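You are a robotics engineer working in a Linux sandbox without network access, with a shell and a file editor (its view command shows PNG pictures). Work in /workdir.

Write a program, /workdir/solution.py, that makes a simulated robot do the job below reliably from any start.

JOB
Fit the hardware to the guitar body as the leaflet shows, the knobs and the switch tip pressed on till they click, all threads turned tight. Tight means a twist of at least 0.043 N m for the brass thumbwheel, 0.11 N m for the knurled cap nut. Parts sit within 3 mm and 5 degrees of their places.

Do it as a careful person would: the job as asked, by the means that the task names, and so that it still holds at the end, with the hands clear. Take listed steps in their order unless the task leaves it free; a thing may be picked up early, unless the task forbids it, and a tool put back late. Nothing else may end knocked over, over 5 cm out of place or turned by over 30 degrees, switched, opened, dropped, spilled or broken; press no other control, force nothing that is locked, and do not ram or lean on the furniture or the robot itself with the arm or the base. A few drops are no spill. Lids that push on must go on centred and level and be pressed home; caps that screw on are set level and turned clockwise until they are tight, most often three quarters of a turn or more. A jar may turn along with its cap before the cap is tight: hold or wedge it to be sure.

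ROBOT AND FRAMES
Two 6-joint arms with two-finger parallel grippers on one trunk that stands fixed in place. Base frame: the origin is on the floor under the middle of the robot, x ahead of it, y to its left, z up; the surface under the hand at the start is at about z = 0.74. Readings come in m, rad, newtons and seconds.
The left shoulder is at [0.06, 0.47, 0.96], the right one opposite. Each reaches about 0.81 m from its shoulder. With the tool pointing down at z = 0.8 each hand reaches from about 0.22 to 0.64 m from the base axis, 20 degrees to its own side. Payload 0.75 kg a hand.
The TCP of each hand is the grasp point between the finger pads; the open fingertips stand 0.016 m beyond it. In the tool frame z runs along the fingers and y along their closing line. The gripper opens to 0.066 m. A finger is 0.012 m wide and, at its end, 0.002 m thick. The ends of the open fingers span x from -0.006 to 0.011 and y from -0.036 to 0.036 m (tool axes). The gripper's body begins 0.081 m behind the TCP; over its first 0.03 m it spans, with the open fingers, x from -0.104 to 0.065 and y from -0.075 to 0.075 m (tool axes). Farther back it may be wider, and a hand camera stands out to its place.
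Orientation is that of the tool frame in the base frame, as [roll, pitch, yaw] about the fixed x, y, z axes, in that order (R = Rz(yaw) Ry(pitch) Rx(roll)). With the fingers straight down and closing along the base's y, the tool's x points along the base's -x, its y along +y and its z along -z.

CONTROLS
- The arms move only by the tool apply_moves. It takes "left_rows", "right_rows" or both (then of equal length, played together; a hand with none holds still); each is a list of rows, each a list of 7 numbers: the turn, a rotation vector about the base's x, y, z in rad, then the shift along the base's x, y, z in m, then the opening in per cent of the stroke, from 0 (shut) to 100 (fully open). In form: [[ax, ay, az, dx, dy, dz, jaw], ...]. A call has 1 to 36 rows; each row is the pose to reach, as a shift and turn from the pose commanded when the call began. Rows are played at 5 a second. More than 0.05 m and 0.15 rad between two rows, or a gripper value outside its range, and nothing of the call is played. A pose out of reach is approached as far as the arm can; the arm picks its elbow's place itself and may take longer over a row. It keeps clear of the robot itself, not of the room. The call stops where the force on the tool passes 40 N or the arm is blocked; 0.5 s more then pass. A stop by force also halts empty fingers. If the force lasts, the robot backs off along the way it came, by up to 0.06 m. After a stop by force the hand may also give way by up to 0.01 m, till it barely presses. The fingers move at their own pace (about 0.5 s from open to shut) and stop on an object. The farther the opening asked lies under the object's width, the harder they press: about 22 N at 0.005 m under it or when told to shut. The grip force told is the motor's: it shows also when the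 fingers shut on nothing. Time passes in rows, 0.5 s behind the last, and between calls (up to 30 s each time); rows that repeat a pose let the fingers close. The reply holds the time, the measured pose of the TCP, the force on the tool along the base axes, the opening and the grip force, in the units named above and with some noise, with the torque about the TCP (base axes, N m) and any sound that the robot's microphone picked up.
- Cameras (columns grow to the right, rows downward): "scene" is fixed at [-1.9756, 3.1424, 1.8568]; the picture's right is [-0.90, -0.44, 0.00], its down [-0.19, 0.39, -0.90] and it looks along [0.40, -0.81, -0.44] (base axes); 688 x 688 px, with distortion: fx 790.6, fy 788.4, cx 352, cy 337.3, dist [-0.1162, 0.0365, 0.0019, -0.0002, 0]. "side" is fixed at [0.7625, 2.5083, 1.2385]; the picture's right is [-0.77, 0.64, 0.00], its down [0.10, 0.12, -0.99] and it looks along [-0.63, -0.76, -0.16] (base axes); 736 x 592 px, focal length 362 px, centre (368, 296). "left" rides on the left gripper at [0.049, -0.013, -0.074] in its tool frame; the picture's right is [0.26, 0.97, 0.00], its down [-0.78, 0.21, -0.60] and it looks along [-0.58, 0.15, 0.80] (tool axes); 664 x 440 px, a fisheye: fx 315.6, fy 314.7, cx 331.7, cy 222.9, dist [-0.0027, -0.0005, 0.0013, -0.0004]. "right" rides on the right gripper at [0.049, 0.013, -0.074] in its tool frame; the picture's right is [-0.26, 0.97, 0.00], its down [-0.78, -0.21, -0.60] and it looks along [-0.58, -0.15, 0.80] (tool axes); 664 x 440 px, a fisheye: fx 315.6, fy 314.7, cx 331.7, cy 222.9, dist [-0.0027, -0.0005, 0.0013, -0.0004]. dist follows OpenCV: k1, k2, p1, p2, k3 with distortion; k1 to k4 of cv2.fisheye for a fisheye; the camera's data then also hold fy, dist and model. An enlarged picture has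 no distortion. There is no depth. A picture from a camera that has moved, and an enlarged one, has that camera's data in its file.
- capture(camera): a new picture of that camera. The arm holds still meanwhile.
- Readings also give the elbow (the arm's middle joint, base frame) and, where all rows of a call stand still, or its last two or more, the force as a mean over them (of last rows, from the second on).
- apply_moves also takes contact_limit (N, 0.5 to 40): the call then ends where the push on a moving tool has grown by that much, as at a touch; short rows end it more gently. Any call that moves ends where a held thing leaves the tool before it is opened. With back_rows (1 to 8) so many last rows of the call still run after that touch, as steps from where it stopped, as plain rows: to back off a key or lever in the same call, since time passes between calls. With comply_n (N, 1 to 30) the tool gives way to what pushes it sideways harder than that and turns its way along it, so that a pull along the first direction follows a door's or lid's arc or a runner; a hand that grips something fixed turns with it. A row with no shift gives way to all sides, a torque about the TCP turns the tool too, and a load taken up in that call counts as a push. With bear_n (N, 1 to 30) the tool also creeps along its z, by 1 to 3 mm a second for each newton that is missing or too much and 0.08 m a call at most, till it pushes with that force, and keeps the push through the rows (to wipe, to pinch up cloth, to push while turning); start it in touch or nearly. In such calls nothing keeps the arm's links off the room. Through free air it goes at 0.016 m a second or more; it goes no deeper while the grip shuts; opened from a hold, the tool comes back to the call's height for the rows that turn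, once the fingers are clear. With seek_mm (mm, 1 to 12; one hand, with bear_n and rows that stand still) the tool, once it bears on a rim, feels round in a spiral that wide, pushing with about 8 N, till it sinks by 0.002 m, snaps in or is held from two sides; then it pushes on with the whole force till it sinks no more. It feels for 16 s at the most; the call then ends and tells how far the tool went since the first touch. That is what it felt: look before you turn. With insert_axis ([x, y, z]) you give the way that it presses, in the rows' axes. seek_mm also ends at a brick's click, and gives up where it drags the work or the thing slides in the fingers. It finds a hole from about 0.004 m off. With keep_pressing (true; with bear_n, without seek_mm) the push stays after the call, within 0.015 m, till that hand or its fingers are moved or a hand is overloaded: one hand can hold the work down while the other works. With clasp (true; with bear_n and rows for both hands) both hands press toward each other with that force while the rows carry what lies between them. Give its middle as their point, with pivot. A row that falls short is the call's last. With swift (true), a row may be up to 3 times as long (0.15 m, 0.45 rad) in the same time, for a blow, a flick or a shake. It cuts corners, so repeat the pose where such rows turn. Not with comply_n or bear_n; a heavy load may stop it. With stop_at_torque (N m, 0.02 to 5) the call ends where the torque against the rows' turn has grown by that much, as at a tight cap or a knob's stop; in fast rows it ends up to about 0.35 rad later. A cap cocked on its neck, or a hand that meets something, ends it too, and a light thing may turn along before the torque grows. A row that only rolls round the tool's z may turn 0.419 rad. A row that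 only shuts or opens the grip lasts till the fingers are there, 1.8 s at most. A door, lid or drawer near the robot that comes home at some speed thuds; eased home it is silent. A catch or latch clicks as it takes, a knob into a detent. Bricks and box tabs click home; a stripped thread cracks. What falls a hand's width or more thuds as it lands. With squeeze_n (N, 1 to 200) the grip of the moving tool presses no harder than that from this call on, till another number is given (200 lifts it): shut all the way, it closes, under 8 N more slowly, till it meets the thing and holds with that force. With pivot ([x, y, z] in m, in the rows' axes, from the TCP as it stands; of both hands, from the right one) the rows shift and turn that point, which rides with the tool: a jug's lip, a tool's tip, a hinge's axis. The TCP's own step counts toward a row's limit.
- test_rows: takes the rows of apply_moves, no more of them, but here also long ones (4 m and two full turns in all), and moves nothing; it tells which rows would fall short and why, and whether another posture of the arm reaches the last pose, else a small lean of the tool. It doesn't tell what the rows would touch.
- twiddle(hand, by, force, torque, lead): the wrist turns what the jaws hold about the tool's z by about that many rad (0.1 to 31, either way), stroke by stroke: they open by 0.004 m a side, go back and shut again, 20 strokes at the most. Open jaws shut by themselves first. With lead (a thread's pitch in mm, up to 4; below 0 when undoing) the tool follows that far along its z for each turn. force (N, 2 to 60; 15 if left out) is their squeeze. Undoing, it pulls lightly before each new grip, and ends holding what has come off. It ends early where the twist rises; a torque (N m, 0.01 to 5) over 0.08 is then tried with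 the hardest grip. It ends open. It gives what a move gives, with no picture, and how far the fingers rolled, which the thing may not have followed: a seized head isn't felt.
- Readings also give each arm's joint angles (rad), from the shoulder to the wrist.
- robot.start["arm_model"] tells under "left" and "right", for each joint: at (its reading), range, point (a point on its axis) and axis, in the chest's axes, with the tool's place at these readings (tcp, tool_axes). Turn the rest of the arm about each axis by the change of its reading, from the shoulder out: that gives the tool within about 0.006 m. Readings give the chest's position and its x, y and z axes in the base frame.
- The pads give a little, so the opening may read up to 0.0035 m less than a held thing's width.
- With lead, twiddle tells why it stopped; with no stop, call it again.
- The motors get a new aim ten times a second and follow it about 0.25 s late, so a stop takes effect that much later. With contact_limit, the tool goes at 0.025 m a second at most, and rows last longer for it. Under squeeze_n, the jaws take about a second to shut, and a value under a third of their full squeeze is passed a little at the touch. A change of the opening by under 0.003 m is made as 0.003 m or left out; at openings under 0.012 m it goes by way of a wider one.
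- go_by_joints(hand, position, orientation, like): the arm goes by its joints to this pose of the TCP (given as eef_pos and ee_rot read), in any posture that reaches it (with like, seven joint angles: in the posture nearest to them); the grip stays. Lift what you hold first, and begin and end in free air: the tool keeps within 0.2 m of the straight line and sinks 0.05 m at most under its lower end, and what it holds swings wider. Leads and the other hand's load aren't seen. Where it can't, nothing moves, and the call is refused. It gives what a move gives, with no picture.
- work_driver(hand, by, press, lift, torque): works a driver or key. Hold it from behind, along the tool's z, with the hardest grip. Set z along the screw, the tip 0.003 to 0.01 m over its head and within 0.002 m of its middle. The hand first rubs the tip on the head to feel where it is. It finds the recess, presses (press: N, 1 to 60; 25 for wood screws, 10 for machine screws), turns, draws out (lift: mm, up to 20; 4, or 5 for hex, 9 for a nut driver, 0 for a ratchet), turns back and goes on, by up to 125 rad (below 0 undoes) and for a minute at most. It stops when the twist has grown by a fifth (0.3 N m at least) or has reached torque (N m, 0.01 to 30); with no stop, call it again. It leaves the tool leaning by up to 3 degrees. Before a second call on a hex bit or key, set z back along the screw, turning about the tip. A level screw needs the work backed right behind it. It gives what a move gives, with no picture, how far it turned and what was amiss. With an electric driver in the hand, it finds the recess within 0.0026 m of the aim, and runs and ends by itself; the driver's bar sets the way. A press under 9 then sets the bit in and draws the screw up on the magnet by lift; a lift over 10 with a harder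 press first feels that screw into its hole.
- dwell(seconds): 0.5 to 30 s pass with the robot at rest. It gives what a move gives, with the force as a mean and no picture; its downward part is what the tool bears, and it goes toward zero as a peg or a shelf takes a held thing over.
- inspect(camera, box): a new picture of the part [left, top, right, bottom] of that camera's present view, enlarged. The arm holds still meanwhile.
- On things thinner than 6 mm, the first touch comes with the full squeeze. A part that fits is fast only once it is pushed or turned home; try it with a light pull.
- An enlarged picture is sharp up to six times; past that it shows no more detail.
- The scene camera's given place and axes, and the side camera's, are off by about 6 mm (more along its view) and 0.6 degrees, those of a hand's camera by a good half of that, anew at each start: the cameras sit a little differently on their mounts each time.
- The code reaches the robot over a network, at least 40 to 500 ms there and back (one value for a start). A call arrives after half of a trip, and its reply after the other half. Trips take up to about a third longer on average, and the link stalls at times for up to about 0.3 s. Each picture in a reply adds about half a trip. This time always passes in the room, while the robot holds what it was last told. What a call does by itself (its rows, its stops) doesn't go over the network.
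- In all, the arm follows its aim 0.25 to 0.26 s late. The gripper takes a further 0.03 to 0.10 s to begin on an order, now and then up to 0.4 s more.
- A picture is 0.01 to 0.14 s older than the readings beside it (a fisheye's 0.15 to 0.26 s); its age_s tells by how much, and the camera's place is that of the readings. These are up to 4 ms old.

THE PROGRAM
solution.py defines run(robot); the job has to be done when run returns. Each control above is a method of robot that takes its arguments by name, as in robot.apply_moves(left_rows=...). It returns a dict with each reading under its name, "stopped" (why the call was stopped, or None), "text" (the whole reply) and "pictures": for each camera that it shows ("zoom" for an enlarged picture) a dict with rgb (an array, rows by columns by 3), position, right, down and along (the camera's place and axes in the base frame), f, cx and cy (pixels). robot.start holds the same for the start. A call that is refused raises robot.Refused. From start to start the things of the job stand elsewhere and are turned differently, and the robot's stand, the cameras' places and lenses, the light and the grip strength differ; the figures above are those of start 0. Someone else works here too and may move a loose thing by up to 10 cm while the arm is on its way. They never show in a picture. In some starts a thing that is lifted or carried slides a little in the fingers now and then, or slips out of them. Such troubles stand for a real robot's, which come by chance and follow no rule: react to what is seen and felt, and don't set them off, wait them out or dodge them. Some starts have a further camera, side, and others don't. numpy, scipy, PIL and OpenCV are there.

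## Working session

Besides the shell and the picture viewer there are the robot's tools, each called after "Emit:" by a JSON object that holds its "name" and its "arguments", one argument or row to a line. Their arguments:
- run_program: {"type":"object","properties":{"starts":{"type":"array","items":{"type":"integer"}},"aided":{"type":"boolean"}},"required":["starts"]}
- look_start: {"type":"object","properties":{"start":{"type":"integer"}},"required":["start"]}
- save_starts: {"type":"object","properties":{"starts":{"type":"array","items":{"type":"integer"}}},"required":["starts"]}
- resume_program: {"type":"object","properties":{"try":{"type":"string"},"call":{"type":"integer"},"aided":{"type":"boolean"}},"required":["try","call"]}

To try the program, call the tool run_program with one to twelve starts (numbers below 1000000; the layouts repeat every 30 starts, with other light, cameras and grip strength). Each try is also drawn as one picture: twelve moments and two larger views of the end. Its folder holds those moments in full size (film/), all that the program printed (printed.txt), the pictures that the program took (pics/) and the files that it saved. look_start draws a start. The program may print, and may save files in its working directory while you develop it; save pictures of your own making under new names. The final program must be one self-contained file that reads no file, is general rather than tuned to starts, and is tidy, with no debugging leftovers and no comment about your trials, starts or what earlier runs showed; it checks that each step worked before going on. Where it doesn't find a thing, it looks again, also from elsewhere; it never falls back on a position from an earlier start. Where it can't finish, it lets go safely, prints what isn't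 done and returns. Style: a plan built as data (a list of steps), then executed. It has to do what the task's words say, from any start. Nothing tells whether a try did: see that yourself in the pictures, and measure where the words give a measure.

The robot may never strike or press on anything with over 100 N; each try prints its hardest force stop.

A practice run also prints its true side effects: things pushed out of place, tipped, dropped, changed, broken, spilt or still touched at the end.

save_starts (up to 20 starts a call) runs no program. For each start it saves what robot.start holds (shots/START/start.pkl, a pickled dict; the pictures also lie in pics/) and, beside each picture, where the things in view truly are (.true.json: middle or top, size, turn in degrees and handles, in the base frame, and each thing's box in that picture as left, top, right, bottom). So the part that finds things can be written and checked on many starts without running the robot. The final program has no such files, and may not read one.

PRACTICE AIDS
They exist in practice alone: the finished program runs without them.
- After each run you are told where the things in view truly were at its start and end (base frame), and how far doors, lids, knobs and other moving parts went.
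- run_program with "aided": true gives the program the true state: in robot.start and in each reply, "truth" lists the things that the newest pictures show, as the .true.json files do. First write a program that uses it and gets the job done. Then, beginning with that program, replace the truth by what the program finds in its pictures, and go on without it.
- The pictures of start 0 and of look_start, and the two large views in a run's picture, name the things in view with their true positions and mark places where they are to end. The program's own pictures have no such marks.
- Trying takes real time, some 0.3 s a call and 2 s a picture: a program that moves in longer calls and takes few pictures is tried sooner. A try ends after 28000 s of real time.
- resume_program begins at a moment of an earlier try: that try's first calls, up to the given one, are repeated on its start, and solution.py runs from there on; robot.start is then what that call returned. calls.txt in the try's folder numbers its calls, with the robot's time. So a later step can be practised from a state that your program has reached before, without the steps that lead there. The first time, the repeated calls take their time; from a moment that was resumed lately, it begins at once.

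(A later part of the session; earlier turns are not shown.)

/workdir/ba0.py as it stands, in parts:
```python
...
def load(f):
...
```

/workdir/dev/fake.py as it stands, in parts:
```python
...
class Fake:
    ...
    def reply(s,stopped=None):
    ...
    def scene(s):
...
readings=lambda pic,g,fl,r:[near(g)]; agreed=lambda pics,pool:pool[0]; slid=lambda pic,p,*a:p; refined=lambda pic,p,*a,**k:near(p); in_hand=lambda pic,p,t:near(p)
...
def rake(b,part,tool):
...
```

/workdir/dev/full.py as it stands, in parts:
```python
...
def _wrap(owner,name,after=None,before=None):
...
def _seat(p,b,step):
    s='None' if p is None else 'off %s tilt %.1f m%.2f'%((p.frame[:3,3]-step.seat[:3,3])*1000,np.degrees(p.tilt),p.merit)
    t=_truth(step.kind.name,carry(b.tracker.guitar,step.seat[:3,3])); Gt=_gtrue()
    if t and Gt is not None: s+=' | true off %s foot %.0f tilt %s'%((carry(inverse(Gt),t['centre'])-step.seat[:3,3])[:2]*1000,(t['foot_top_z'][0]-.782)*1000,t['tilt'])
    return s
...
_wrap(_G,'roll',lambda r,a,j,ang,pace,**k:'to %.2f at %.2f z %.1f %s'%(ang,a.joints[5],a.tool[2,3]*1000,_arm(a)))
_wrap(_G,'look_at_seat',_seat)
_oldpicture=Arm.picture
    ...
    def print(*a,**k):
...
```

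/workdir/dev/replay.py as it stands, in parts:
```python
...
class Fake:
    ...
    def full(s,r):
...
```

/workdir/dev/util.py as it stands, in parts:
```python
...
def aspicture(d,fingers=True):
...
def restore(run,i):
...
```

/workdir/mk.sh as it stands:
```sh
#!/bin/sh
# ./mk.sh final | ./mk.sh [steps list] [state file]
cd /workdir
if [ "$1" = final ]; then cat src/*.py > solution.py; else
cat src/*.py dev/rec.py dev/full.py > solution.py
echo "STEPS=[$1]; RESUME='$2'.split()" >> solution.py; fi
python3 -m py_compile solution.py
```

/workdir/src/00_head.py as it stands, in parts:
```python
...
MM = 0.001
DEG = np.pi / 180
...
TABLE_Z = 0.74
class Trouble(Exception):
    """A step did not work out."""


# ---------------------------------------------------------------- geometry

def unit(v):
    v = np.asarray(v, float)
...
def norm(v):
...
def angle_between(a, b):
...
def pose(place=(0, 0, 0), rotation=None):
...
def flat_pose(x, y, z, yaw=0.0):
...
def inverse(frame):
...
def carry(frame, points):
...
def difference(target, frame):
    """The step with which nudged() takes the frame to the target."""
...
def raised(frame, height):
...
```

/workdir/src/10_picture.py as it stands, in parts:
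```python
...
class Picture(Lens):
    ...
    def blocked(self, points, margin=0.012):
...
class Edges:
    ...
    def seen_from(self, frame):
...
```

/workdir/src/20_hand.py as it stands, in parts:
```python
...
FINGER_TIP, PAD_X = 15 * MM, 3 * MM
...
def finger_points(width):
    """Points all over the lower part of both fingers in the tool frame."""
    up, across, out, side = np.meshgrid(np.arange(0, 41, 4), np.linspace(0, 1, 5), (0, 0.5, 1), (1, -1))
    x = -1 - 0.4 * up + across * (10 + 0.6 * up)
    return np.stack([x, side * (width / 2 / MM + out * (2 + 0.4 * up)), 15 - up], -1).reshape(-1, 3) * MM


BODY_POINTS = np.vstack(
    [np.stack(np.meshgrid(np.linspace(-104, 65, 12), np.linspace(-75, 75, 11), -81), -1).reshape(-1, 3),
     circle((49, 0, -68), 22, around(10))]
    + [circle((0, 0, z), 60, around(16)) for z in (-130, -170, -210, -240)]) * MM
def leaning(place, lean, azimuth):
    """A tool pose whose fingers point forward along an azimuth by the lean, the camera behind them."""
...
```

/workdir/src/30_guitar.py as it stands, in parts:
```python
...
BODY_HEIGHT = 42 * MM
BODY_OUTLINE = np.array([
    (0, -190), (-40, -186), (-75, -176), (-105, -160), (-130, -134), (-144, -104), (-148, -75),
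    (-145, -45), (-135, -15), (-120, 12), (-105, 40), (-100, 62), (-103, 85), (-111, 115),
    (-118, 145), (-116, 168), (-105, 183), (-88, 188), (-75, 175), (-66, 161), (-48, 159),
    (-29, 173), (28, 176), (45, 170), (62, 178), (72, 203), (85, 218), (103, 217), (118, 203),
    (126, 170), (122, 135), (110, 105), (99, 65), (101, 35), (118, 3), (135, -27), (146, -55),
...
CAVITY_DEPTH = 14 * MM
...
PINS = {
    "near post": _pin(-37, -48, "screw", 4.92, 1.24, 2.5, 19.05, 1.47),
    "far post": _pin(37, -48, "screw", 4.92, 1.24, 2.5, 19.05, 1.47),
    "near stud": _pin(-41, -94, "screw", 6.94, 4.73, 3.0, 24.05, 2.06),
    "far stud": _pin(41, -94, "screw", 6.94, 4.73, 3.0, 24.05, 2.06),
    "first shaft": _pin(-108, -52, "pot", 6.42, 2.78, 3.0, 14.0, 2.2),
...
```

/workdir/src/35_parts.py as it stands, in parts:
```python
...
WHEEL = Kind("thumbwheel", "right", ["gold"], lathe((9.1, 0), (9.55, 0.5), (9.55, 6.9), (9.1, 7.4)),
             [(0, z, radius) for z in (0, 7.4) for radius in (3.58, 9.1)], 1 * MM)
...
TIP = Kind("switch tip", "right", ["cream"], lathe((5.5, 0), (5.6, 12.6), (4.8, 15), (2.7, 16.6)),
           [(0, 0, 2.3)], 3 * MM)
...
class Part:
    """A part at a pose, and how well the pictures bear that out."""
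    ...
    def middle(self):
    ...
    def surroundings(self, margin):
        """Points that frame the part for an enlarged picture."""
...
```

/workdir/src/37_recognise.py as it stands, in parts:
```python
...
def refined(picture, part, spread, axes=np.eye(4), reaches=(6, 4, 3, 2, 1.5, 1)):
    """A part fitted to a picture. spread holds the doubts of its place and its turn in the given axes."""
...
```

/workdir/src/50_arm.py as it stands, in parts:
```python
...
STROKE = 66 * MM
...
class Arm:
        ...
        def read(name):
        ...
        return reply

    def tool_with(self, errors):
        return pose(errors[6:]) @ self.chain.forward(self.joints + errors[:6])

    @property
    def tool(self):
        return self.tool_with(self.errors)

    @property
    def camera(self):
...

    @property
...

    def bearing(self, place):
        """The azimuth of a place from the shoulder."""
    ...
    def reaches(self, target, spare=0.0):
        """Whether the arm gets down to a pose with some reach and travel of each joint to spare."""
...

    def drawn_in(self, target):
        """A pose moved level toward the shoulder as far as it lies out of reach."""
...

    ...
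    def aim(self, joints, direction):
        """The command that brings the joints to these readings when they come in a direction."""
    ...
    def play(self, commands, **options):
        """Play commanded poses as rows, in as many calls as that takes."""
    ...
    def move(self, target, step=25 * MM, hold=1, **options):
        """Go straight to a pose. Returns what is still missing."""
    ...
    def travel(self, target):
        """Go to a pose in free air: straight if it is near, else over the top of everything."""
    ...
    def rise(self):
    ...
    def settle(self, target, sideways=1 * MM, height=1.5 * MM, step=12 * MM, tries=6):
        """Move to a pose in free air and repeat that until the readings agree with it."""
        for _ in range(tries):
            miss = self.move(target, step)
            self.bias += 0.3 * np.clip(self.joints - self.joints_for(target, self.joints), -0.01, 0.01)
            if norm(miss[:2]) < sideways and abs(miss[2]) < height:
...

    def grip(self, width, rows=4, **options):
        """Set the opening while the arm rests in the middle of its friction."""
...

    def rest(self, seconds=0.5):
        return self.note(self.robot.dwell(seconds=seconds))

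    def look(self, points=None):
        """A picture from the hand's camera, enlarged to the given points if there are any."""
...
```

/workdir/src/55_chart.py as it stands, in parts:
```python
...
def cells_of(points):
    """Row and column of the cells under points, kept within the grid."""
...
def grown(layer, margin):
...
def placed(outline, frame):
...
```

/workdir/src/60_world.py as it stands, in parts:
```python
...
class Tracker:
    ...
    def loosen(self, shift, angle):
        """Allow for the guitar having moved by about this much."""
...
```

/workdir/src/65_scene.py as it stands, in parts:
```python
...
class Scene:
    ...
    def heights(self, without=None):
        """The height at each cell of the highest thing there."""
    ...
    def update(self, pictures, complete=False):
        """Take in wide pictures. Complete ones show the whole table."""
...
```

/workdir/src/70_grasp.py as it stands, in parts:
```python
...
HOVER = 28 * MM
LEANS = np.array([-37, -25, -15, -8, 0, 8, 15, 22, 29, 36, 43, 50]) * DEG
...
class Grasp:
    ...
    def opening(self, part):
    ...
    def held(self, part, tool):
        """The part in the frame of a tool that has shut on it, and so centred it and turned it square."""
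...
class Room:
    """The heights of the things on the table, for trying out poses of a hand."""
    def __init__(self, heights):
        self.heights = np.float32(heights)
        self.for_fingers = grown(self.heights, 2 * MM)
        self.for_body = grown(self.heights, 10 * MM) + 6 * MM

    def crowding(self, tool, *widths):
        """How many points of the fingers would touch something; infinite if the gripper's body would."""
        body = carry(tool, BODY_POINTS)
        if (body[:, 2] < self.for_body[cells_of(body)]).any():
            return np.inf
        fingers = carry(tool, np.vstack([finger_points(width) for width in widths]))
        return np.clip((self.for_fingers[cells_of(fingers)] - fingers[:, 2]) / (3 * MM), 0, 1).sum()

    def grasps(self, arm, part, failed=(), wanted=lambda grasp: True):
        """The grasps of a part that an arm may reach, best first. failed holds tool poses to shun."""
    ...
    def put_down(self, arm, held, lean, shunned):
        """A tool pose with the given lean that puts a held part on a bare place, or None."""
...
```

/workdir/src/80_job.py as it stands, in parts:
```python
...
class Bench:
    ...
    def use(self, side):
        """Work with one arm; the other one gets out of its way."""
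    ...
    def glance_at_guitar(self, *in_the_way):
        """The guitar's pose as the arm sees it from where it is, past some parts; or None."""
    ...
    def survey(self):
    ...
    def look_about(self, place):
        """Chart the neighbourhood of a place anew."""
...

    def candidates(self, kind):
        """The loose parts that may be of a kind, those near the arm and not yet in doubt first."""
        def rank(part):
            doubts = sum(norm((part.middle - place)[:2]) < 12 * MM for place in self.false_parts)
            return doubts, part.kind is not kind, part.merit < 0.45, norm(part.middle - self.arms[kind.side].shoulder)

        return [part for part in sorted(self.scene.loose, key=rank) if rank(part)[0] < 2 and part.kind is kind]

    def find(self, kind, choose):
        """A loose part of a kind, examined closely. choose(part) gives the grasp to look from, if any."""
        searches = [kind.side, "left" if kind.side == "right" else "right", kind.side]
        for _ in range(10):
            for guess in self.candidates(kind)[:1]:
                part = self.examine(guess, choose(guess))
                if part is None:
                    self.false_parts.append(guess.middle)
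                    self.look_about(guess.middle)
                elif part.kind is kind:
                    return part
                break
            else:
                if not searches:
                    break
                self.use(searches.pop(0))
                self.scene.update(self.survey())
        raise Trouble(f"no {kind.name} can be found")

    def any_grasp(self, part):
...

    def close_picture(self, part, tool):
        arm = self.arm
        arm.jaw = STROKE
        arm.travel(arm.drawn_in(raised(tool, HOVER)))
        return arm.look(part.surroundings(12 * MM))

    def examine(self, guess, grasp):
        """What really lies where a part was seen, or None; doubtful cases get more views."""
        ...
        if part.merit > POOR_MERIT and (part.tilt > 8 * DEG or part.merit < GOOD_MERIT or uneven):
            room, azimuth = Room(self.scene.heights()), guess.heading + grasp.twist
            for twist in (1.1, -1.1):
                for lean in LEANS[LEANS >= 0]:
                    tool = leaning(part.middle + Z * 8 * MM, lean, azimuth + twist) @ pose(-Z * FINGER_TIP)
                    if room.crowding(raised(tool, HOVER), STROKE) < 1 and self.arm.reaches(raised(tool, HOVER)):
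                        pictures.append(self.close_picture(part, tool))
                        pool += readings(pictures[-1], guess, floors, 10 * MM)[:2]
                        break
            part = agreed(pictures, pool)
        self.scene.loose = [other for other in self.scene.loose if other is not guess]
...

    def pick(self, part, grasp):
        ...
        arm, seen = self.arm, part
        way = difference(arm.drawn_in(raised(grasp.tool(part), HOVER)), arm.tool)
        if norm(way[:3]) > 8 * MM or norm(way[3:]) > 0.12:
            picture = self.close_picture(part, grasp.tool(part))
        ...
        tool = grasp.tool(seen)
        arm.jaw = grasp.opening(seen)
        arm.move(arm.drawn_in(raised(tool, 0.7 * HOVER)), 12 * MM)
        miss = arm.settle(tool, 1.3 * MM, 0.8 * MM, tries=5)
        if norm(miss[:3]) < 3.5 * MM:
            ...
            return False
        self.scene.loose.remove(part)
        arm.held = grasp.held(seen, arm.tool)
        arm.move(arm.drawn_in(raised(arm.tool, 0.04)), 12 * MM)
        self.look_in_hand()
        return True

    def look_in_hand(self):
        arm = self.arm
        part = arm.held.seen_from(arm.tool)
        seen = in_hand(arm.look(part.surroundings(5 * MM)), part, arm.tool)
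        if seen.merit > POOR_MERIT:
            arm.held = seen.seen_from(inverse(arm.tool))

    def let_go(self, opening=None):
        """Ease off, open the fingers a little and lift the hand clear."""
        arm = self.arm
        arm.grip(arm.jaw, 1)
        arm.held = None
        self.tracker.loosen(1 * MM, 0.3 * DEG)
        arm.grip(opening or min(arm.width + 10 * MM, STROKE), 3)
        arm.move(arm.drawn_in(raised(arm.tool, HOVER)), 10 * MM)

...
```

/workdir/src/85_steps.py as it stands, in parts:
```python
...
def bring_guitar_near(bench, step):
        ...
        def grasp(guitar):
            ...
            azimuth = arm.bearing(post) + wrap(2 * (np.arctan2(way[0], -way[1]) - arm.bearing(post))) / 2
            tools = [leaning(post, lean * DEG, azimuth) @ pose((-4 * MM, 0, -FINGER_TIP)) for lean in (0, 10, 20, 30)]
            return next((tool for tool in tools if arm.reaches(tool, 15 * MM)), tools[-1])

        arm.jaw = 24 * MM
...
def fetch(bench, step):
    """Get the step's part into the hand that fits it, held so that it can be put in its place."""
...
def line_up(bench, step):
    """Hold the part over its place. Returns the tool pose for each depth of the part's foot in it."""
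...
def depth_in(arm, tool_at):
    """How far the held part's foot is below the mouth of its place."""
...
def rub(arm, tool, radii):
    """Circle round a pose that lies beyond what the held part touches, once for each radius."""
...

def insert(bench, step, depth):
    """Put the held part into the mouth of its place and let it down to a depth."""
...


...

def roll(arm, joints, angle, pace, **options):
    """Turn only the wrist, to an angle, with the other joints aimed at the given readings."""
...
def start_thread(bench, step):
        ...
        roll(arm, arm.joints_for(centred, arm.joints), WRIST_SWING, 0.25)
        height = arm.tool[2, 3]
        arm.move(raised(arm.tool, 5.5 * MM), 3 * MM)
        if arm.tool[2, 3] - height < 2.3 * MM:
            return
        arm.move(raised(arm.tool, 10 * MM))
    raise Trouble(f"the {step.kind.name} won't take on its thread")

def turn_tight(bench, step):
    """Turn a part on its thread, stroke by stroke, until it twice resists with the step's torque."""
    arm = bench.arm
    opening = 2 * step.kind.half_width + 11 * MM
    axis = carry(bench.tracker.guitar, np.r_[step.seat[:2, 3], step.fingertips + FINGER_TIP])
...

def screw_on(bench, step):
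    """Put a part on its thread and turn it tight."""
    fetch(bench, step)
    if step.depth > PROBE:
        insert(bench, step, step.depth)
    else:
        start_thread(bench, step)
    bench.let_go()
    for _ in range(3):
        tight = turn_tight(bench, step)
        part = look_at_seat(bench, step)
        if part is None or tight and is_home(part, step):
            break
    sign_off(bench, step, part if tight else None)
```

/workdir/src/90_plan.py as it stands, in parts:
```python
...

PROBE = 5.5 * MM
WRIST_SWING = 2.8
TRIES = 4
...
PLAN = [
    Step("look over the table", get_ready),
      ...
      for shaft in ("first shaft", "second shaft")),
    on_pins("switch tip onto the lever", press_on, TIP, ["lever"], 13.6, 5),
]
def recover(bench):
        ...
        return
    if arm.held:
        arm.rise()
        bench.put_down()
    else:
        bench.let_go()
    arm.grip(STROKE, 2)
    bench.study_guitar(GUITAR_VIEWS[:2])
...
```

```bash
cd /workdir && cp -r src /tmp/src_020 && python3 - <<'EOF'
import re
def sub(path, old, new, count=1):
    s=open(path).read(); assert s.count(old)>=1, (path, old); assert count!=1 or s.count(old)==1,(path,old,s.count(old)); open(path,'w').write(s.replace(old,new))
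sub('src/00_head.py','''    """A step did not work out."""
''','''    """A step did not work out."""


class Stuck(Trouble):
    """A part that was to be lifted sits fast on its pin."""
''')
sub('src/20_hand.py','''    """Points all over the lower part of both fingers in the tool frame."""
    up, across, out, side = np.meshgrid(np.arange(0, 41, 4), np.linspace(0, 1, 5), (0, 0.5, 1), (1, -1))
''','''    """Points all over both fingers in the tool frame."""
    up, across, out, side = np.meshgrid(np.r_[0:40:4, 40:81:8], np.linspace(0, 1, 5), (0, 0.5, 1), (1, -1))
''')
# --- arm
sub('src/50_arm.py','''        """Move to a pose in free air and repeat that until the readings agree with it."""
        for _ in range(tries):
            miss = self.move(target, step)
''','''        """Move to a pose in free air and repeat that until the readings agree with it or it is blocked."""
        for _ in range(tries):
            miss = self.move(target, step)
            if self.reply["stopped"] or miss[2] < -9 * MM:
                break
''')
sub('src/50_arm.py','''    def rest(self, seconds=0.5):''','''    def holds_fast(self):
        """Whether the held part resists a light pull."""
        height = self.tool[2, 3]
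        self.move(raised(self.tool, 5.5 * MM), 3 * MM)
        return self.tool[2, 3] - height < 2.3 * MM

    def rest(self, seconds=0.5):''')
sub('src/50_arm.py','''    def drawn_in(self, target):''','''    def fingertips_at(self, place, azimuth):
        """The most upright pose with reach to spare that has the fingertips at a place."""
        tools = [leaning(place, lean * DEG, azimuth) @ pose((-4 * MM, 0, -FINGER_TIP))
                 for lean in (0, 10, 20, 30)]
        return next((tool for tool in tools if self.reaches(tool, 15 * MM)), tools[-1])

    def drawn_in(self, target):''')
# --- room
sub('src/70_grasp.py','''        self.for_fingers = grown(self.heights, 2 * MM)
''','''        self.for_fingers = grown(self.heights, 2 * MM)
        self.surely_solid = -grown(-self.heights, 2 * MM) - 4 * MM
''')
sub('src/70_grasp.py','''        """How many points of the fingers would touch something; infinite if the gripper's body would."""
        body = carry(tool, BODY_POINTS)
        if (body[:, 2] < self.for_body[cells_of(body)]).any():
            return np.inf
        fingers = carry(tool, np.vstack([finger_points(width) for width in widths]))
        return np.clip((self.for_fingers[cells_of(fingers)] - fingers[:, 2]) / (3 * MM), 0, 1).sum()
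''','''        """How many points of the fingers might touch something; infinite if the hand is sure to."""
        body = carry(tool, BODY_POINTS)
        fingers = carry(tool, np.vstack([finger_points(width) for width in widths]))
        if (body[:, 2] < self.for_body[cells_of(body)]).any() or (
                fingers[:, 2] < self.surely_solid[cells_of(fingers)]).any():
            return np.inf
        return np.clip((self.for_fingers[cells_of(fingers)] - fingers[:, 2]) / (3 * MM), 0, 1).sum()

    def hover(self, tool):
        """The lowest pose over a tool pose at which the wide open fingers are clear of everything."""
        lifts = HOVER + np.arange(9) * 8 * MM
        return raised(tool, next((lift for lift in lifts if self.crowding(
            raised(tool, lift - 8 * MM), STROKE, STROKE / 2) < 1), lifts[-1]))
''')
# --- bench
sub('src/80_job.py','''    def candidates(self, kind):
        """The loose parts that may be of a kind, those near the arm and not yet in doubt first."""
        def rank(part):
            doubts = sum(norm((part.middle - place)[:2]) < 12 * MM for place in self.false_parts)
            return doubts, part.kind is not kind, part.merit < 0.45, norm(part.middle - self.arms[kind.side].shoulder)

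        return [part for part in sorted(self.scene.loose, key=rank) if rank(part)[0] < 2 and part.kind is kind]

    def find(self, kind, choose):
        """A loose part of a kind, examined closely. choose(part) gives the grasp to look from, if any."""
        searches = [kind.side, "left" if kind.side == "right" else "right", kind.side]
        for _ in range(10):
            for guess in self.candidates(kind)[:1]:
                part = self.examine(guess, choose(guess))
                if part is None:
                    self.false_parts.append(guess.middle)
                    self.look_about(guess.middle)
                elif part.kind is kind:
                    return part
                break
            else:
                if not searches:
                    break
                self.use(searches.pop(0))
                self.scene.update(self.survey())
        raise Trouble(f"no {kind.name} can be found")
''','''    def candidate(self, kind, patience):
        """The likeliest loose part of a kind, of those that were looked for in vain less than so often."""
        def rank(part):
            doubts = sum(norm((part.middle - place)[:2]) < 12 * MM for place in self.false_parts)
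            return doubts, part.merit < 0.45, norm(part.middle - self.arms[kind.side].shoulder)

        return min((part for part in self.scene.loose if part.kind is kind and rank(part)[0] < patience),
                   key=rank, default=None)

    def find(self, kind, choose):
        """A loose part of a kind, examined closely. choose(part) gives the grasp to look from, if any."""
        searches = [kind.side, "left" if kind.side == "right" else "right", kind.side]
        for _ in range(12):
            guess = self.candidate(kind, 2 if searches else 5)
            if guess:
                part = self.examine(guess, choose(guess))
                if part is None:
                    self.false_parts.append(guess.middle)
                    self.look_about(guess.middle)
                elif part.kind is kind:
                    return part
            elif searches:
                self.use(searches.pop(0))
                self.scene.update(self.survey())
        raise Trouble(f"no {kind.name} can be found")
''')
sub('src/80_job.py','''    def close_picture(self, part, tool):
        arm = self.arm
        arm.jaw = STROKE
        arm.travel(arm.drawn_in(raised(tool, HOVER)))
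        return arm.look(part.surroundings(12 * MM))
''','''    def hover(self, tool):
        return self.arm.drawn_in(Room(self.scene.heights()).hover(tool))

    def close_picture(self, part, tool):
        arm = self.arm
        arm.jaw = STROKE
        arm.travel(self.hover(tool))
        return arm.look(part.surroundings(12 * MM))

    def from_aside(self, part, azimuth, leans):
        """Tool poses at a part, one from either side of an azimuth, over which the arm can hover."""
        for twist in (1.1, -1.1):
            tools = (leaning(part.middle + Z * 8 * MM, lean, azimuth + twist) @ pose(-Z * FINGER_TIP)
                     for lean in leans)
            yield from islice((tool for tool in tools if self.arm.reaches(raised(tool, HOVER))), 1)
''')
sub('src/80_job.py','''            room, azimuth = Room(self.scene.heights()), guess.heading + grasp.twist
            for twist in (1.1, -1.1):
                for lean in LEANS[LEANS >= 0]:
                    tool = leaning(part.middle + Z * 8 * MM, lean, azimuth + twist) @ pose(-Z * FINGER_TIP)
                    if room.crowding(raised(tool, HOVER), STROKE) < 1 and self.arm.reaches(raised(tool, HOVER)):
                        pictures.append(self.close_picture(part, tool))
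                        pool += readings(pictures[-1], guess, floors, 10 * MM)[:2]
                        break
''','''            for tool in self.from_aside(part, guess.heading + grasp.twist, LEANS[LEANS >= 0]):
                pictures.append(self.close_picture(part, tool))
                pool += readings(pictures[-1], guess, floors, 10 * MM)[:2]
''')
sub('src/80_job.py','''        way = difference(arm.drawn_in(raised(grasp.tool(part), HOVER)), arm.tool)
''','''        way = difference(self.hover(grasp.tool(part)), arm.tool)
''')
sub('src/80_job.py','''        arm.jaw = grasp.opening(seen)
        arm.move(arm.drawn_in(raised(tool, 0.7 * HOVER)), 12 * MM)
''','''        arm.grip(grasp.opening(seen), 2)
        arm.move(arm.drawn_in(raised(tool, 0.7 * HOVER)), 12 * MM)
''')
sub('src/80_job.py','''        self.scene.loose.remove(part)
        arm.held = grasp.held(seen, arm.tool)
''','''        self.scene.loose.remove(part)
        arm.held = grasp.held(seen, arm.tool)
        self.leave_if_stuck()
''')
sub('src/80_job.py','''    def look_in_hand(self):''','''    def leave_if_stuck(self):
        """Let go of a held part that is fast on a pin, rather than pull the guitar up by it."""
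        arm = self.arm
        part = arm.held.seen_from(inverse(self.tracker.guitar) @ arm.tool)
        on_pin = any(norm((part.middle - pin.place)[:2]) < 5 * MM for pin in PINS.values())
        if part.kind.round and on_pin and arm.holds_fast():
            self.let_go()
            raise Stuck(f"the {part.kind.name} is fast on a pin")

    def look_in_hand(self):''')
sub('src/80_job.py','''        arm.grip(arm.jaw, 1)
        arm.held = None
        self.tracker.loosen(1 * MM, 0.3 * DEG)
        arm.grip(opening or min(arm.width + 10 * MM, STROKE), 3)
''','''        at_ease = arm.aim(arm.joints, 0)
        arm.play([at_ease])
        arm.held, arm.jaw = None, opening or min(arm.width + 10 * MM, STROKE)
        self.tracker.loosen(1 * MM, 0.3 * DEG)
        arm.play([at_ease] * 3)
''')
# --- steps
sub('src/85_steps.py','''            tools = [leaning(post, lean * DEG, azimuth) @ pose((-4 * MM, 0, -FINGER_TIP)) for lean in (0, 10, 20, 30)]
            return next((tool for tool in tools if arm.reaches(tool, 15 * MM)), tools[-1])
''','''            return arm.fingertips_at(post, azimuth)
''')
s=open('src/85_steps.py').read()
a=s.index('def insert(bench, step, depth):'); b=s.index('def roll(arm, joints')
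s=s[:a]+'''def is_in(arm, tool_at, step):
    """Whether the held part is past the mouth of its place."""
    return depth_in(arm, tool_at) > min(0.5 * PROBE, 0.4 * step.depth)


def let_down(arm, tool_at, depth):
    """Lower a part that is past the mouth of its place, wiggling it where it binds."""
    for beyond in np.array([1.5, 3.5, 6]) * MM:
        arm.move(tool_at(depth + beyond), 3 * MM)
        if depth_in(arm, tool_at) > depth - 2.5 * MM:
            return True
        rub(arm, tool_at(depth + beyond), [1 * MM])
    arm.move(tool_at(depth + 3.5 * MM), 3 * MM)
    return depth_in(arm, tool_at) > 0.55 * depth


def insert(bench, step):
    """Feel the held part into the mouth of its place and let it down as far as it goes without force."""
    arm = bench.arm
    for attempt in range(5):
        tool_at = line_up(bench, step)
        arm.settle(tool_at(-3.5 * MM), 0.5 * MM, 1.5 * MM)
        arm.move(tool_at(PROBE), 2.5 * MM)
        for radii in np.array([(1, 1.5), (2, 2.5), (3, 3.5), (4, 4.5)])[:4 if attempt else 3] * MM:
            if not is_in(arm, tool_at, step):
                rub(arm, tool_at(PROBE), radii)
        if is_in(arm, tool_at, step) and let_down(arm, tool_at, step.depth):
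            return tool_at
        arm.move(tool_at(-10 * MM), 5 * MM)
    raise Trouble(f"the {step.kind.name} won't go into its place")


def seen_at_seat(bench, step):
    """How high over its place the step's part is seen from where the hand is; infinite if it is not."""
    arm = bench.arm
    guitar = bench.glance_at_guitar(Part(step.kind, bench.tracker.guitar @ step.seat))
    seat = (bench.tracker.guitar if guitar is None else guitar) @ step.seat
    picture = arm.look(Part(step.kind, seat).surroundings(8 * MM))
    shown = step.kind.top() if step.seat[2, 3] < 0 else step.kind
    sight = flat_pose(0, 0, 0, np.arctan2(*(seat - arm.camera)[1::-1, 3]))
    doubt = (np.array([0.03, 0.8, 3]) * MM, 0.5 * DEG)
    part = max((refined(picture, Part(shown, raised(seat, lift * MM)), doubt, sight)
                for lift in (0, 2.5, 5, 7.5)), key=lambda part: part.merit)
    off = (inverse(seat) @ part.frame)[:3, 3]
    upright = angle_between(part.frame[:3, 2], seat[:3, 2]) < 4 * DEG
    return off[2] if part.merit > 0.5 and norm(off[:2]) < 2 * MM and upright else np.inf


def height_at_seat(bench, step):
    """How high over its place the step's part sits. If it seems not to be home, look from aside, too."""
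    arm = bench.arm
    arm.grip(STROKE, 2)
    height = seen_at_seat(bench, step)
    part = Part(step.kind, bench.tracker.guitar @ step.seat)
    for tool in bench.from_aside(part, arm.bearing(part.middle), LEANS[LEANS > 20 * DEG]):
        if height > HOME:
            arm.travel(bench.hover(raised(tool, step.kind.height / 2)))
            height = min(height, seen_at_seat(bench, step))
    return height


def sign_off(bench, step, home):
    """Count a part as fitted if it is home; otherwise it is loose again."""
    if not home:
        bench.scene.loose.append(Part(step.kind, bench.tracker.guitar @ step.seat))
        raise Trouble(f"the {step.kind.name} is not home")
    bench.tracker.fitted.append(Part(step.kind, step.seat))


def push_till_click(arm, tool):
    """Press down beyond a pose, harder and harder, until a click is heard. Then ease off."""
    arm.heard = ""
    for beyond in (8, 15, 21, 26, 31):
        sunk = arm.move(raised(tool, -beyond * MM), 6 * MM)[2] + beyond * MM
        if arm.clicked or sunk > 5 * MM or arm.force[2] > 30 or arm.reply["stopped"]:
            break
    arm.grip(arm.jaw, 2)
    return arm.clicked


def press_from_above(bench, step, height):
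    """Press with shut fingers on a part that sits at a height over its place. Tells if it is home then."""
    arm = bench.arm
    top = carry(bench.tracker.guitar @ step.seat, Z * (step.kind.height + step.kind.crest))
    tool = arm.fingertips_at(top, arm.bearing(top))
    arm.travel(arm.drawn_in(raised(tool, HOVER)))
    arm.grip(0)
    arm.settle(raised(tool, 4 * MM + max(0, height)), 0.6 * MM)
    clicked = push_till_click(arm, tool)
    arm.move(arm.drawn_in(raised(tool, HOVER)))
    return clicked or height_at_seat(bench, step) < HOME


def set_in(bench, step):
    """Lower a part onto its pins or into its cavity."""
    fetch(bench, step)
    insert(bench, step)
    bench.let_go()
    height = height_at_seat(bench, step)
    sign_off(bench, step, height < HOME or height < np.inf and press_from_above(bench, step, height))


def press_on(bench, step):
    """Put a part on its shaft and press it until it clicks."""
    clicked = False
    with suppress(Stuck):
        fetch(bench, step)
        arm = bench.arm
        arm.heard = ""
        tool_at = insert(bench, step)
        clicked = arm.clicked or push_till_click(arm, tool_at(step.entry - step.seat[2, 3]))
        if not clicked:
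            bench.look_in_hand()
            if not is_in(arm, tool_at, step):
                raise Trouble(f"the {step.kind.name} missed its shaft")
        bench.let_go()
    if not clicked:
        height = height_at_seat(bench, step)
        clicked = height < np.inf and press_from_above(bench, step, height)
    sign_off(bench, step, clicked)


'''+s[b:]
a=s.index('        height = arm.tool[2, 3]\n        arm.move(raised(arm.tool, 5.5'); b=s.index('            return\n        arm.move(raised(arm.tool, 10 * MM))')
s=s[:a]+'        if arm.holds_fast():\n'+s[b:]
a=s.index('def screw_on(bench, step):')
s=s[:a]+'''def screw_on(bench, step):
    """Put a part on its thread and turn it tight."""
    with suppress(Stuck):
        fetch(bench, step)
        (insert if step.depth > PROBE else start_thread)(bench, step)
        bench.let_go()
    for _ in range(3):
        tight = turn_tight(bench, step)
        height = height_at_seat(bench, step)
        if height == np.inf or tight and height < HOME:
            break
    sign_off(bench, step, tight and height < HOME)


'''
open('src/85_steps.py','w').write(s)
sub('src/50_arm.py','''    def tool_with(self, errors):''','''    @property
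    def clicked(self):
        return "snap" in self.heard or "click" in self.heard

    def tool_with(self, errors):''')
sub('src/90_plan.py','''PROBE = 5.5 * MM
''','''PROBE = 5.5 * MM     # how far past a mouth a part is aimed while it feels for it
HOME = 1.8 * MM      # how much too high a fitted part may seem to sit
''')
sub('src/90_plan.py','''["lever"], 13.6, 5)''','''["lever"], 13.6, 3.7)''')
sub('src/90_plan.py','''    if arm.held:
        arm.rise()
        bench.put_down()
    else:
        bench.let_go()
''','''    with suppress(Stuck):
        if arm.held:
            bench.leave_if_stuck()
            arm.rise()
            bench.put_down()
        else:
            bench.let_go()
''')
EOF
grep -n "min(step.entry" src/*.py; python3 - <<'EOF'
exec(open('/workdir/dev/util.py').read())
for s in PLAN[2:]: print(s.title,(s.entry-s.seat[2,3])*1000,s.depth*1000)
EOF
cat dev/fake.py | head -80
```

```text
thumbwheel onto the near post 17.750000000000004 13.000000000000002
thumbwheel onto the far post 17.750000000000004 13.000000000000002
bridge onto the posts 10.350000000000001 10.0
tailpiece onto the studs 19.250000000000004 19.0
cap nut onto the near stud 7.550000000000001 1.5
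cap nut onto the far stud 7.550000000000001 1.5
cream pickup into the neck cavity 14.0 11.0
black pickup into the bridge cavity 14.0 11.0
knob onto the first shaft 10.6 9.000000000000002
knob onto the second shaft 10.6 9.000000000000002
switch tip onto the lever 9.500000000000004 3.7
"""planner smoke test: perfect kinematics and perception"""
exec(open('/workdir/dev/util.py').read())
import types, traceback
LAY=pickle.load(open('/workdir/layouts.pkl','rb'))
START=pickle.load(open('/workdir/shots/0/start.pkl','rb'))
KN={'brass thumbwheel':WHEEL,'knurled cap nut':NUT,'control knob':KNOB,'switch tip':TIP,'bridge':BRIDGE,'stop tailpiece':TAILPIECE,'cream pickup':CREAM_PICKUP,'black pickup':BLACK_PICKUP}
def layout(n,rng):
    parts=[];G=(.568,-.014);board=None
    for t in LAY[n]:
        c=np.array(t['centre'])
        if t['name']=='guitar body': G=c[:2]
        if t['name']=='peg board': board=flat_pose(c[0],c[1],.74,np.radians(t['yaw']+90))
        k=KN.get(t['name'])
        if k:
            R=turn(Z*np.radians(t['yaw']+90))
            if t['tilt']: R=turn(Z*rng.uniform(0,6.28))@turn(Y*np.radians(90 if t['tilt']>80 else t['tilt']))
            parts.append(Part(k,k.resting(c,R,t['foot_top_z'][0])))
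    for k,cnt in((WHEEL,2),(NUT,2),(KNOB,2),(TIP,1)):
        while sum(p.kind is k for p in parts)<cnt: parts.append(Part(k,flat_pose(rng.uniform(.35,.68),rng.uniform(-.58,-.54),.74)))
    return parts,np.array([G[0],G[1]-.018,0]),board
class Fake:
    class Refused(Exception): pass
    def __init__(s,parts,place,board):
        s.y0=place[1]; s.start=START; s.parts,s.place,s.board=parts,place,board; s.t=0; s.n=0; s.events=[]
        s.arm={h:Arm(s,h) for h in('left','right')}; s.held={h:None for h in s.arm}; s.cmd={h:a.reading for h,a in s.arm.items()}; s.turned={}; s.heard=''; s.pinned=None
    def reply(s,stopped=None):
        r=dict(stopped=stopped,text=s.heard,clock=s.t); s.heard=''; s.n+=1; s.t+=.8
        for h,a in s.arm.items():
            T=a.chain.forward(a.joints)
            r.update({h+'_eef_pos':T[:3,3],h+'_ee_rot':Rotation.from_matrix(T[:3,:3]).as_euler('xyz'),h+'_joint angles':np.insert(a.joints,2,0),h+'_gripper_width':a.width,h+'_ft_force':np.zeros(3),h+'_torque':np.zeros(3)})
        return r
    def setj(s,h,q,check=True):
        a=s.arm[h]; old=a.tool; dq=q[5]-a.joints[5]; a.joints=q; H=s.held[h]
        if isinstance(H,Part):
            H.frame=a.tool@inverse(old)@H.frame; s.turned[id(H)]=s.turned.get(id(H),0)+dq*s.onpin(H)
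            if H.kind in(KNOB,TIP) and s.onpin(H) and H.frame[2,3]<.782+(.0034 if H.kind is KNOB else .0136): s.heard='heard: snap'
        elif H=='post':
            g=Tracker.frame_at(s.place); p=carry(g,HANDLE.place)[:2]; d=(a.tool-old)[:2,3]; l=p-g[:2,3]
            yaw=s.place[2]+(l[0]*d[1]-l[1]*d[0])/SWING_AREA; g=flat_pose(*(p+d),0,yaw)@pose(-HANDLE.place); s.place=np.r_[g[:2,3],yaw]; s.H=None
        if H!='post':
            if s.H is None: s.H=s.scene().heights()
            P=carry(a.tool,BODY_POINTS); pen=(s.H[cells_of(P)]-P[:,2]).max()
            if pen>0: s.events.append('body hits %.0f'%(pen*1000))
            if check:
                P=carry(a.tool,finger_points(a.width))
                if isinstance(H,Part): P=np.vstack([P,H.solid])
                pen=(s.H[cells_of(P)]-P[:,2]).max()
                if pen>-.005: s.events.append('travel hits %.0f'%(pen*1000))
    H=None
    def scene(s):
        tr=Tracker([]); tr.place=s.place; sc=Scene(tr); sc.board=s.board; sc.loose=[p for p in s.parts if p not in s.held.values()]
        sc.foreign=(GRID_X<.176)|(GRID_Y<s.y0-.61)|(GRID_Y>.59)|((GRID_X>.75)&(abs(GRID_Y)<.21)); return sc
    def onpin(s,p):
        return any(norm((carry(Tracker.frame_at(s.place),q.place)-p.middle)[:2])<.004 for q in PINS.values()) and p.frame[2,3]<.782+.0245
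    def go_by_joints(s,hand,position,orientation,like):
        a=s.arm[hand]; T=pose(position,Rotation.from_euler('xyz',orientation).as_matrix()); q,m=a.chain.solve(T,np.array(like)[MOVING_JOINTS]); assert m<1e-3
        q0=a.joints
        for u in np.linspace(0,1,12)[1:]: s.setj(hand,q0+u*(q-q0))
        s.cmd[hand]=T; s.t+=1.5; return s.reply()
    def apply_moves(s,left_rows=None,right_rows=None,stop_at_torque=None):
        h='left' if left_rows else 'right'; rows=np.array(left_rows or right_rows); a=s.arm[h]; c0=s.cmd[h]; assert 0<len(rows)<=36
        for r in rows:
            T=nudged(c0,np.r_[r[3:6],r[:3]]); d=difference(T,s.cmd[h]); assert norm(d[:3])<=.05 and norm(d[3:])<=.419 and 0<=r[6]<=100.0
            s.cmd[h]=T; H=s.held[h]; s.t+=.2
            q,m=a.chain.solve(T,a.joints)
            if m>.003: s.events.append('row short %.3f'%m)
            if not a.chain.allows(q,-.01): s.events.append('limit %s'%q)
            if abs(q-a.joints)[3]>.7: s.events.append('whirl %.1f'%(q-a.joints)[3])
            if isinstance(H,Part) and H.kind is NUT and s.turned.get(id(H),0)>3 and T[2,3]>a.chain.forward(a.joints)[2,3]+.0005: continue
            s.setj(h,q,False); s.jaw(h,r[6]/100*STROKE)
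            if stop_at_torque and isinstance(H,Part) and s.turned[id(H)]>25: s.cmd[h]=a.chain.forward(a.joints); return s.reply('torque')
        return s.reply()
    def jaw(s,h,w):
        a=s.arm[h]; H=s.held[h]; pad=carry(a.tool,(PAD_X,0,.011))
        if H is not None:
            if w>a.width:
                s.held[h]=None; a.width=w; s.H=None
                if isinstance(H,Part):
                    G=Tracker.frame_at(s.place)
                    for st in PLAN:
```

```bash
cd /workdir && python3 - <<'EOF'
def sub(path, old, new, count=1):
    s=open(path).read(); assert s.count(old)==1,(path,old,s.count(old)); open(path,'w').write(s.replace(old,new))
sub('src/85_steps.py','bench.hover(raised(tool, step.kind.height / 2))','bench.hover(tool)')
sub('src/85_steps.py','''twice resists with the step's torque."""
    arm = bench.arm
''','''twice resists with the step's torque."""
    arm = bench.use(step.kind.side)
''')
sub('src/80_job.py','''        """The likeliest loose part of a kind, of those that were looked for in vain less than so often."""
        def rank(part):
            doubts = sum(norm((part.middle - place)[:2]) < 12 * MM for place in self.false_parts)
            return doubts, part.merit < 0.45, norm(part.middle - self.arms[kind.side].shoulder)
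''','''        """The loose part of a kind to go for, of those that were looked for in vain less than so often.

        One that lies on the guitar comes first, then the nearest."""
        def rank(part):
            doubts = sum(norm((part.middle - place)[:2]) < 12 * MM for place in self.false_parts)
            on_table = part.middle[2] < TABLE_Z + BODY_HEIGHT - CAVITY_DEPTH / 2
            return doubts, part.merit < 0.45, on_table, norm(part.middle - self.arms[kind.side].shoulder)
''')
sub('src/80_job.py','''        part = arm.held.seen_from(inverse(self.tracker.guitar) @ arm.tool)
        on_pin = any(norm((part.middle - pin.place)[:2]) < 5 * MM for pin in PINS.values())
        if part.kind.round and on_pin and arm.holds_fast():
            self.let_go()
''','''        part = arm.held.seen_from(arm.tool)
        pins = carry(self.tracker.guitar, [pin.place for pin in PINS.values()])
        if part.kind.round and any(norm((part.middle - pin)[:2]) < 5 * MM for pin in pins) and arm.holds_fast():
            self.let_go()
            self.scene.loose.append(part)
''')
sub('src/85_steps.py','''    """Count a part as fitted if it is home; otherwise it is loose again."""
    if not home:
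        bench.scene.loose.append(Part(step.kind, bench.tracker.guitar @ step.seat))
''','''    """Count a part as fitted if it is home; otherwise it is loose again."""
    part = Part(step.kind, bench.tracker.guitar @ step.seat)
    bench.scene.loose = [other for other in bench.scene.loose if norm(other.middle - part.middle) > 15 * MM]
    if not home:
        bench.scene.loose.append(part)
''')
sub('dev/full.py','''    s='None' if p is None else 'off %s tilt %.1f m%.2f'%((p.frame[:3,3]-step.seat[:3,3])*1000,np.degrees(p.tilt),p.merit)
''','''    s='%.1f'%(p*1000)
''')
sub('dev/full.py',"_wrap(_G,'look_at_seat',_seat)","_wrap(_G,'seen_at_seat',_seat)\n_wrap(_G,'press_from_above',lambda r,*a:str(r),lambda *a:'')\n_wrap(Arm,'holds_fast',lambda r,*a:str(r))")
EOF
sed -n 80,140p dev/fake.py
```

```text
                    for st in PLAN:
                        if st.kind is H.kind and norm((carry(G,st.seat[:3,3])-H.frame[:3,3])[:2])<.004: H.frame=G@st.seat; return
                    up=H.frame[2,2]
                    if H.kind.round: R=np.eye(3) if up>.85 else turn(X*np.pi) if up<-.85 else turn_onto(H.frame[:3,2],H.frame[:3,2]*(1,1,0))@H.frame[:3,:3]
                    else: R=turn(Z*yaw_of(H.frame))
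                    drop=H.solid[:,2].min()-.74; H.frame=H.kind.resting(H.middle,R,.74); s.events.append('put %s %.0f,%.0f'%(H.kind.name,*(H.middle[:2]*1000))+(' drop %.0f'%(drop*1000) if abs(drop)>.003 else '')+(' tilt %.0f'%np.degrees(H.tilt) if H.tilt>.1 else ''))
            return
        if w==0:
            for p in s.parts:
                q=carry(inverse(p.frame),pad)
                if (abs(q-p.kind.middle)<np.array([p.kind.half_length,p.kind.half_width,p.kind.height/2])+.003).all():
                    s.held[h]=p; a.width=p.width-.001; s.H=None
                    if not s.onpin(p) and not p.kind.round: p.frame=a.tool@Grasp(0,0).held(p,a.tool).frame
                    return
            if norm((carry(Tracker.frame_at(s.place),HANDLE.place)-pad)[:2])<.006: s.held[h]='post'; a.width=.004; return
        a.width=w
    def dwell(s,seconds): return s.reply()
F=None
Arm.aim=lambda a,j,d:a.chain.forward(j)
Arm.look=lambda a,p=None:types.SimpleNamespace(blockers=[],camera=a.camera)
cloth_tone=lambda p:0; calibrate_mount=lambda p,m,w:(m,None)
def _obs(t,a,p,g=None): t.place=F.place.copy(); return t.guitar
Tracker.observe=_obs
def _sg(b): b.wide_picture(b.view(b.arm,*SEARCH_VIEWS[0])); _obs(b.tracker,0,0)
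Bench.search_guitar=_sg
def _upd(sc,pics,complete=False):
    t=F.scene(); sc.board,sc.foreign=t.board,t.foreign; G=Tracker.frame_at(F.place)
    sc.loose=[Part(p.kind,flat_pose(*p.middle[:2],.74,yaw_of(p.frame))) for p in t.loose if not any(norm((carry(G,f.middle)-p.middle))<.004 for f in sc.tracker.fitted)]
Scene.update=_upd
def near(g,r=.015):
    p=min((p for p in F.parts if p.kind.name==g.kind.name),key=lambda p:norm((p.middle-g.middle)[:2]))
    return Part(p.kind,p.frame.copy(),float(norm((p.middle-g.middle)[:2])<r))
readings=lambda pic,g,fl,r:[near(g)]; agreed=lambda pics,pool:pool[0]; slid=lambda pic,p,*a:p; refined=lambda pic,p,*a,**k:near(p); in_hand=lambda pic,p,t:near(p)
_rake=Bench.rake
def rake(b,part,tool):
    p=min(F.parts,key=lambda q:norm(q.middle-part.middle)); c=carry(tool,FINGER_BACK); d=-unit(tool[:3,2]*(1,1,0))*RAKE_WAY*.8/10; F.events.append('rake '+p.kind.name)
    for _ in range(10):
        l=c-p.middle; a=(l[0]*d[1]-l[1]*d[0])/(l[:2]@l[:2]+p.kind.half_length**2/3); p.frame=pose(c+d,turn(Z*a))@pose(-c)@p.frame; c=c+d
    F.H=None; _rake(b,part,tool)
Bench.rake=rake
def trial(n,edit=None):
    global F, print
    import builtins
    rng=np.random.default_rng(n); parts,place,board=layout(n%30,rng)
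    if edit: edit(parts,rng)
    F=Fake(parts,place,board); said=[]; print=lambda *a:said.append(' '.join(a)); t0=time.time()
    try: run(F)
    except Exception: said.append(traceback.format_exc()[-900:])
    print=builtins.print
    if os.environ.get('V'): print('\n'.join(said))
    ev=[e for i,e in enumerate(F.events) if i==0 or e.split()[:2]!=F.events[i-1].split()[:2] or e.startswith('put')]
    print(n,'t%.0f n%d cpu%.0f yaw%.0f'%(F.t,F.n,time.time()-t0,np.degrees(F.place[2])),'; '.join(ev)[:260],'||',[s for s in said if not s.startswith(('done','NOT'))][:2],flush=True)
if __name__=='__main__':
    for n in sys.argv[1:]: trial(int(n))
```

```bash
cd /workdir && (OMP_NUM_THREADS=1 python3 dev/fake.py 0 9 13 21 &  OMP_NUM_THREADS=1 python3 dev/fake.py 11 14 15 16; wait) 2>&1 | cut -c1-330
cat > t48.py <<'EOF'
exec(open('dev/util.py').read())
b=restore('020_start9',2); G=b.tracker.guitar; print(b.tracker.place)
b.scene.loose=[]; room=Room(b.scene.heights())
O=placed(BODY_OUTLINE,G); 
for kind in (WHEEL,TIP):
  for gap in (1,8):
    out=[]
    for i in range(0,len(O),2):
        t=unit(O[(i+1)%len(O)]-O[i-1]); n=np.array([-t[1],t[0]]); p=O[i]+n*(kind.half_width+gap*MM)
        part=Part(kind,flat_pose(*p,TABLE_Z)); s='%.0f,%.0f:'%tuple(p*1000)
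        for side in('right','left'):
            g=next(room.grasps(b.arms[side],part),None)
            if g: s+='%s%.0f/%.0f c%.0f'%(side[0],np.degrees(g.lean),np.degrees(g.twist),room.crowding(g.tool(part),part.width,g.opening(part))); break
        else: s+='NONE' + ('' if room.rake(b.arms['right'],part) is None and room.rake(b.arms['left'],part) is None else ' rake')
        out.append(s)
    print(kind.name,gap,' | '.join(out))
EOF
OMP_NUM_THREADS=1 python3 t48.py
```

```text
11 t787 n432 cpu19 yaw-32 put cap nut 428,-402; put switch tip 430,-400 || []
0 t791 n434 cpu21 yaw-40 put knob 374,-392; put bridge 422,408 || []
9 t737 n402 cpu18 yaw-32  || []
14 t806 n445 cpu22 yaw-32 put cap nut 430,-472; put knob 336,-390; put tailpiece 430,400 || []
13 t791 n433 cpu20 yaw-32 put cap nut 408,-406; rake bridge || []
15 t784 n431 cpu21 yaw-32 put bridge 444,466; put cap nut 420,-402 || []
16 t812 n448 cpu27 yaw-32 put knob 388,-442; put black pickup 370,434; put cap nut 362,-380 || []
21 t938 n519 cpu34 yaw-44 put knob 394,-400; put knob 398,-332; put black pickup 430,400; put cap nut 396,-466 tilt 90; put cap nut 396,-466; put cap nut 396,-466 || []
[ 0.394 -0.024  5.708]
thumbwheel 1 284,-192:r29/75 c10 | 226,-137:NONE | 201,-66:NONE | 220,-1:NONE | 266,46:l50/270 c5 | 321,75:l36/300 c0 | 344,107:l29/330 c0 | 364,167:l15/330 c0 | 405,197:l15/270 c0 | 436,165:l36/210 c4 | 443,146:NONE | 519,117:l-15/60 c1 | 539,102:NONE | 585,123:l22/285 c0 | 614,81:NONE | 577,15:NONE | 520,-30:NONE | 505,-87:NONE | 496,-153:r-8/345 c5 | 455,-205:r-15/315 c0 | 389,-226:r15/90 c4 | 312,-208:r22/60 c0
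thumbwheel 8 280,-198:r15/75 c2 | 221,-141:NONE | 194,-66:NONE | 214,3:NONE | 263,51:l29/270 c0 | 317,81:l15/315 c2 | 337,110:l15/330 c0 | 358,170:l8/330 c0 | 404,204:l0/270 c2 | 443,165:l-15/30 c5 | 444,152:l50/225 c5 | 523,123:l0/60 c3 | 537,108:l43/270 c1 | 586,130:l22/300 c0 | 621,80:NONE | 582,10:NONE | 526,-35:NONE | 512,-87:r0/0 c9 | 503,-156:r0/345 c0 | 459,-211:r0/315 c0 | 388,-233:r0/270 c0 | 309,-214:r8/60 c0
switch tip 1 287,-189:NONE | 230,-135:NONE | 205,-66:NONE | 223,-3:NONE | 269,42:NONE | 324,72:l43/300 c4 | 347,106:l43/345 c3 | 368,165:l22/330 c1 | 405,193:l22/270 c0 | 432,164:l36/195 c5 | 442,142:NONE | 517,114:l29/240 c2 | 541,98:NONE | 585,119:l29/270 c0 | 610,81:NONE | 574,18:NONE | 517,-28:NONE | 501,-86:NONE | 493,-152:r29/150 c7 | 453,-202:r29/120 c0 | 389,-222:r36/90 c3 | 314,-204:r36/60 c3
switch tip 8 283,-195:r22/75 c1 | 224,-139:NONE | 198,-66:NONE | 217,1:NONE | 265,48:l29/270 c4 | 319,78:l22/300 c1 | 341,108:l22/330 c0 | 361,168:l8/330 c2 | 404,200:l8/270 c0 | 439,165:l-15/15 c3 | 443,149:l50/240 c3 | 521,119:l-8/60 c0 | 538,104:l43/270 c5 | 586,126:l22/285 c0 | 617,80:NONE | 579,13:NONE | 523,-32:NONE | 508,-87:r0/0 c45 | 499,-154:r-8/345 c0 | 457,-208:r-8/315 c0 | 389,-229:r15/90 c0 | 311,-211:r15/60 c0
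```

```bash
cd /workdir && cat > t49.py <<'EOF'
exec(open('dev/util.py').read())
import types
from multiprocessing import Pool
np.set_printoptions(precision=1)
R=pickle.load(open('seats.pkl','rb'))
def job(r):
    step=PLAN[r['i']]; p=aspicture(r['d']); p.cloth=r['d']['cloth']; G=r['guitar']
    b=types.SimpleNamespace(arm=types.SimpleNamespace(look=lambda x:p,camera=p.camera),glance_at_guitar=lambda *a:G,tracker=types.SimpleNamespace(guitar=G))
    return seen_at_seat(b,step)*1000
with Pool(2) as P: O=P.map(job,R)
for i in range(2,13): print(i,np.array([o for r,o in zip(R,O) if r['i']==i]))
EOF
OMP_NUM_THREADS=1 python3 t49.py; ./mk.sh
```

```text
2 [-0.2 -0.4 -0.3 -0.4 -0.4 -0.2 -0.3 -0.5  0.6 -0.5  4.  -0.1 -0.1 -0.3 -0.2 -0.2 -0.5 -0.3  0.6 -0.3 -1. ]
3 [-0.3  0.9 -0.8 -0.7 -0.9 -0.2 -0.7 -1.1 -0.6 -0.6  2.1 -0.6 -0.6 -0.6 -0.3 -0.3 -0.7 -0.9 -0.3 -1. ]
4 [-0.5  0.3  0.2  0.9  0.8  0.9  1.1  0.6  0.7 -0.2  0.4  inf -0.2  0.2 -1.8  0.3  0.2  0.7  1.   0.6]
5 [-0.1 -0.8 -0.6 -0.9 -0.6 -0.5 -0.4 -0.6 -1.   inf -0.1  0.  -0.6  0.2 -0.6 -0.1  0.3 -0.6 -0.4 -0.7  0.2 -1.2]
6 [-0.1 -0.1  0.   0.3  0.   0.2  0.1 -0.2  0.1 -0.1 -0.3  0.3  0.1 -0.3 -0.3  0.  -0.4 -0.  -0.3]
7 [-0.7 -0.2 -0.9 -1.6 -0.2 -0.7 -0.5 -0.5 -0.4 -0.6 -0.8 -0.7 -0.7 -0.1 -1.1 -1.5 -0.  -0.1]
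8 [ 0.3  0.2  0.3  0.1  0.1 -0.6  0.8  2.   0.5 -0.3 -3.9  1.   0.8 -0.6  0.2  0.6  0.3  0.3  0.1  1.1]
9 [-0.7 -0.8 -1.1  0.2 -0.7 -0.8 -1.7 -0.2  0.8  0.4  0.5 -0.4 -0.4 -2.   0.2 -0.8  0.2]
10 [ 0.6 -0.9 -1.7 -1.7 -1.4  0.  -1.5 -1.   1.7  1.5 -1.4 -1.  -0.7 -1.  -0.5 -1.1  0.6 -0.4]
11 [-0.3 -0.6  0.2  0.6  inf  0.9  0.4  0.5  1.   1.2  1.1]
12 [ 0.2  0.6  1.   0.8  0.5 -0.3  0.9  1.1  1.   0.5 -0.2 -0.1]
```

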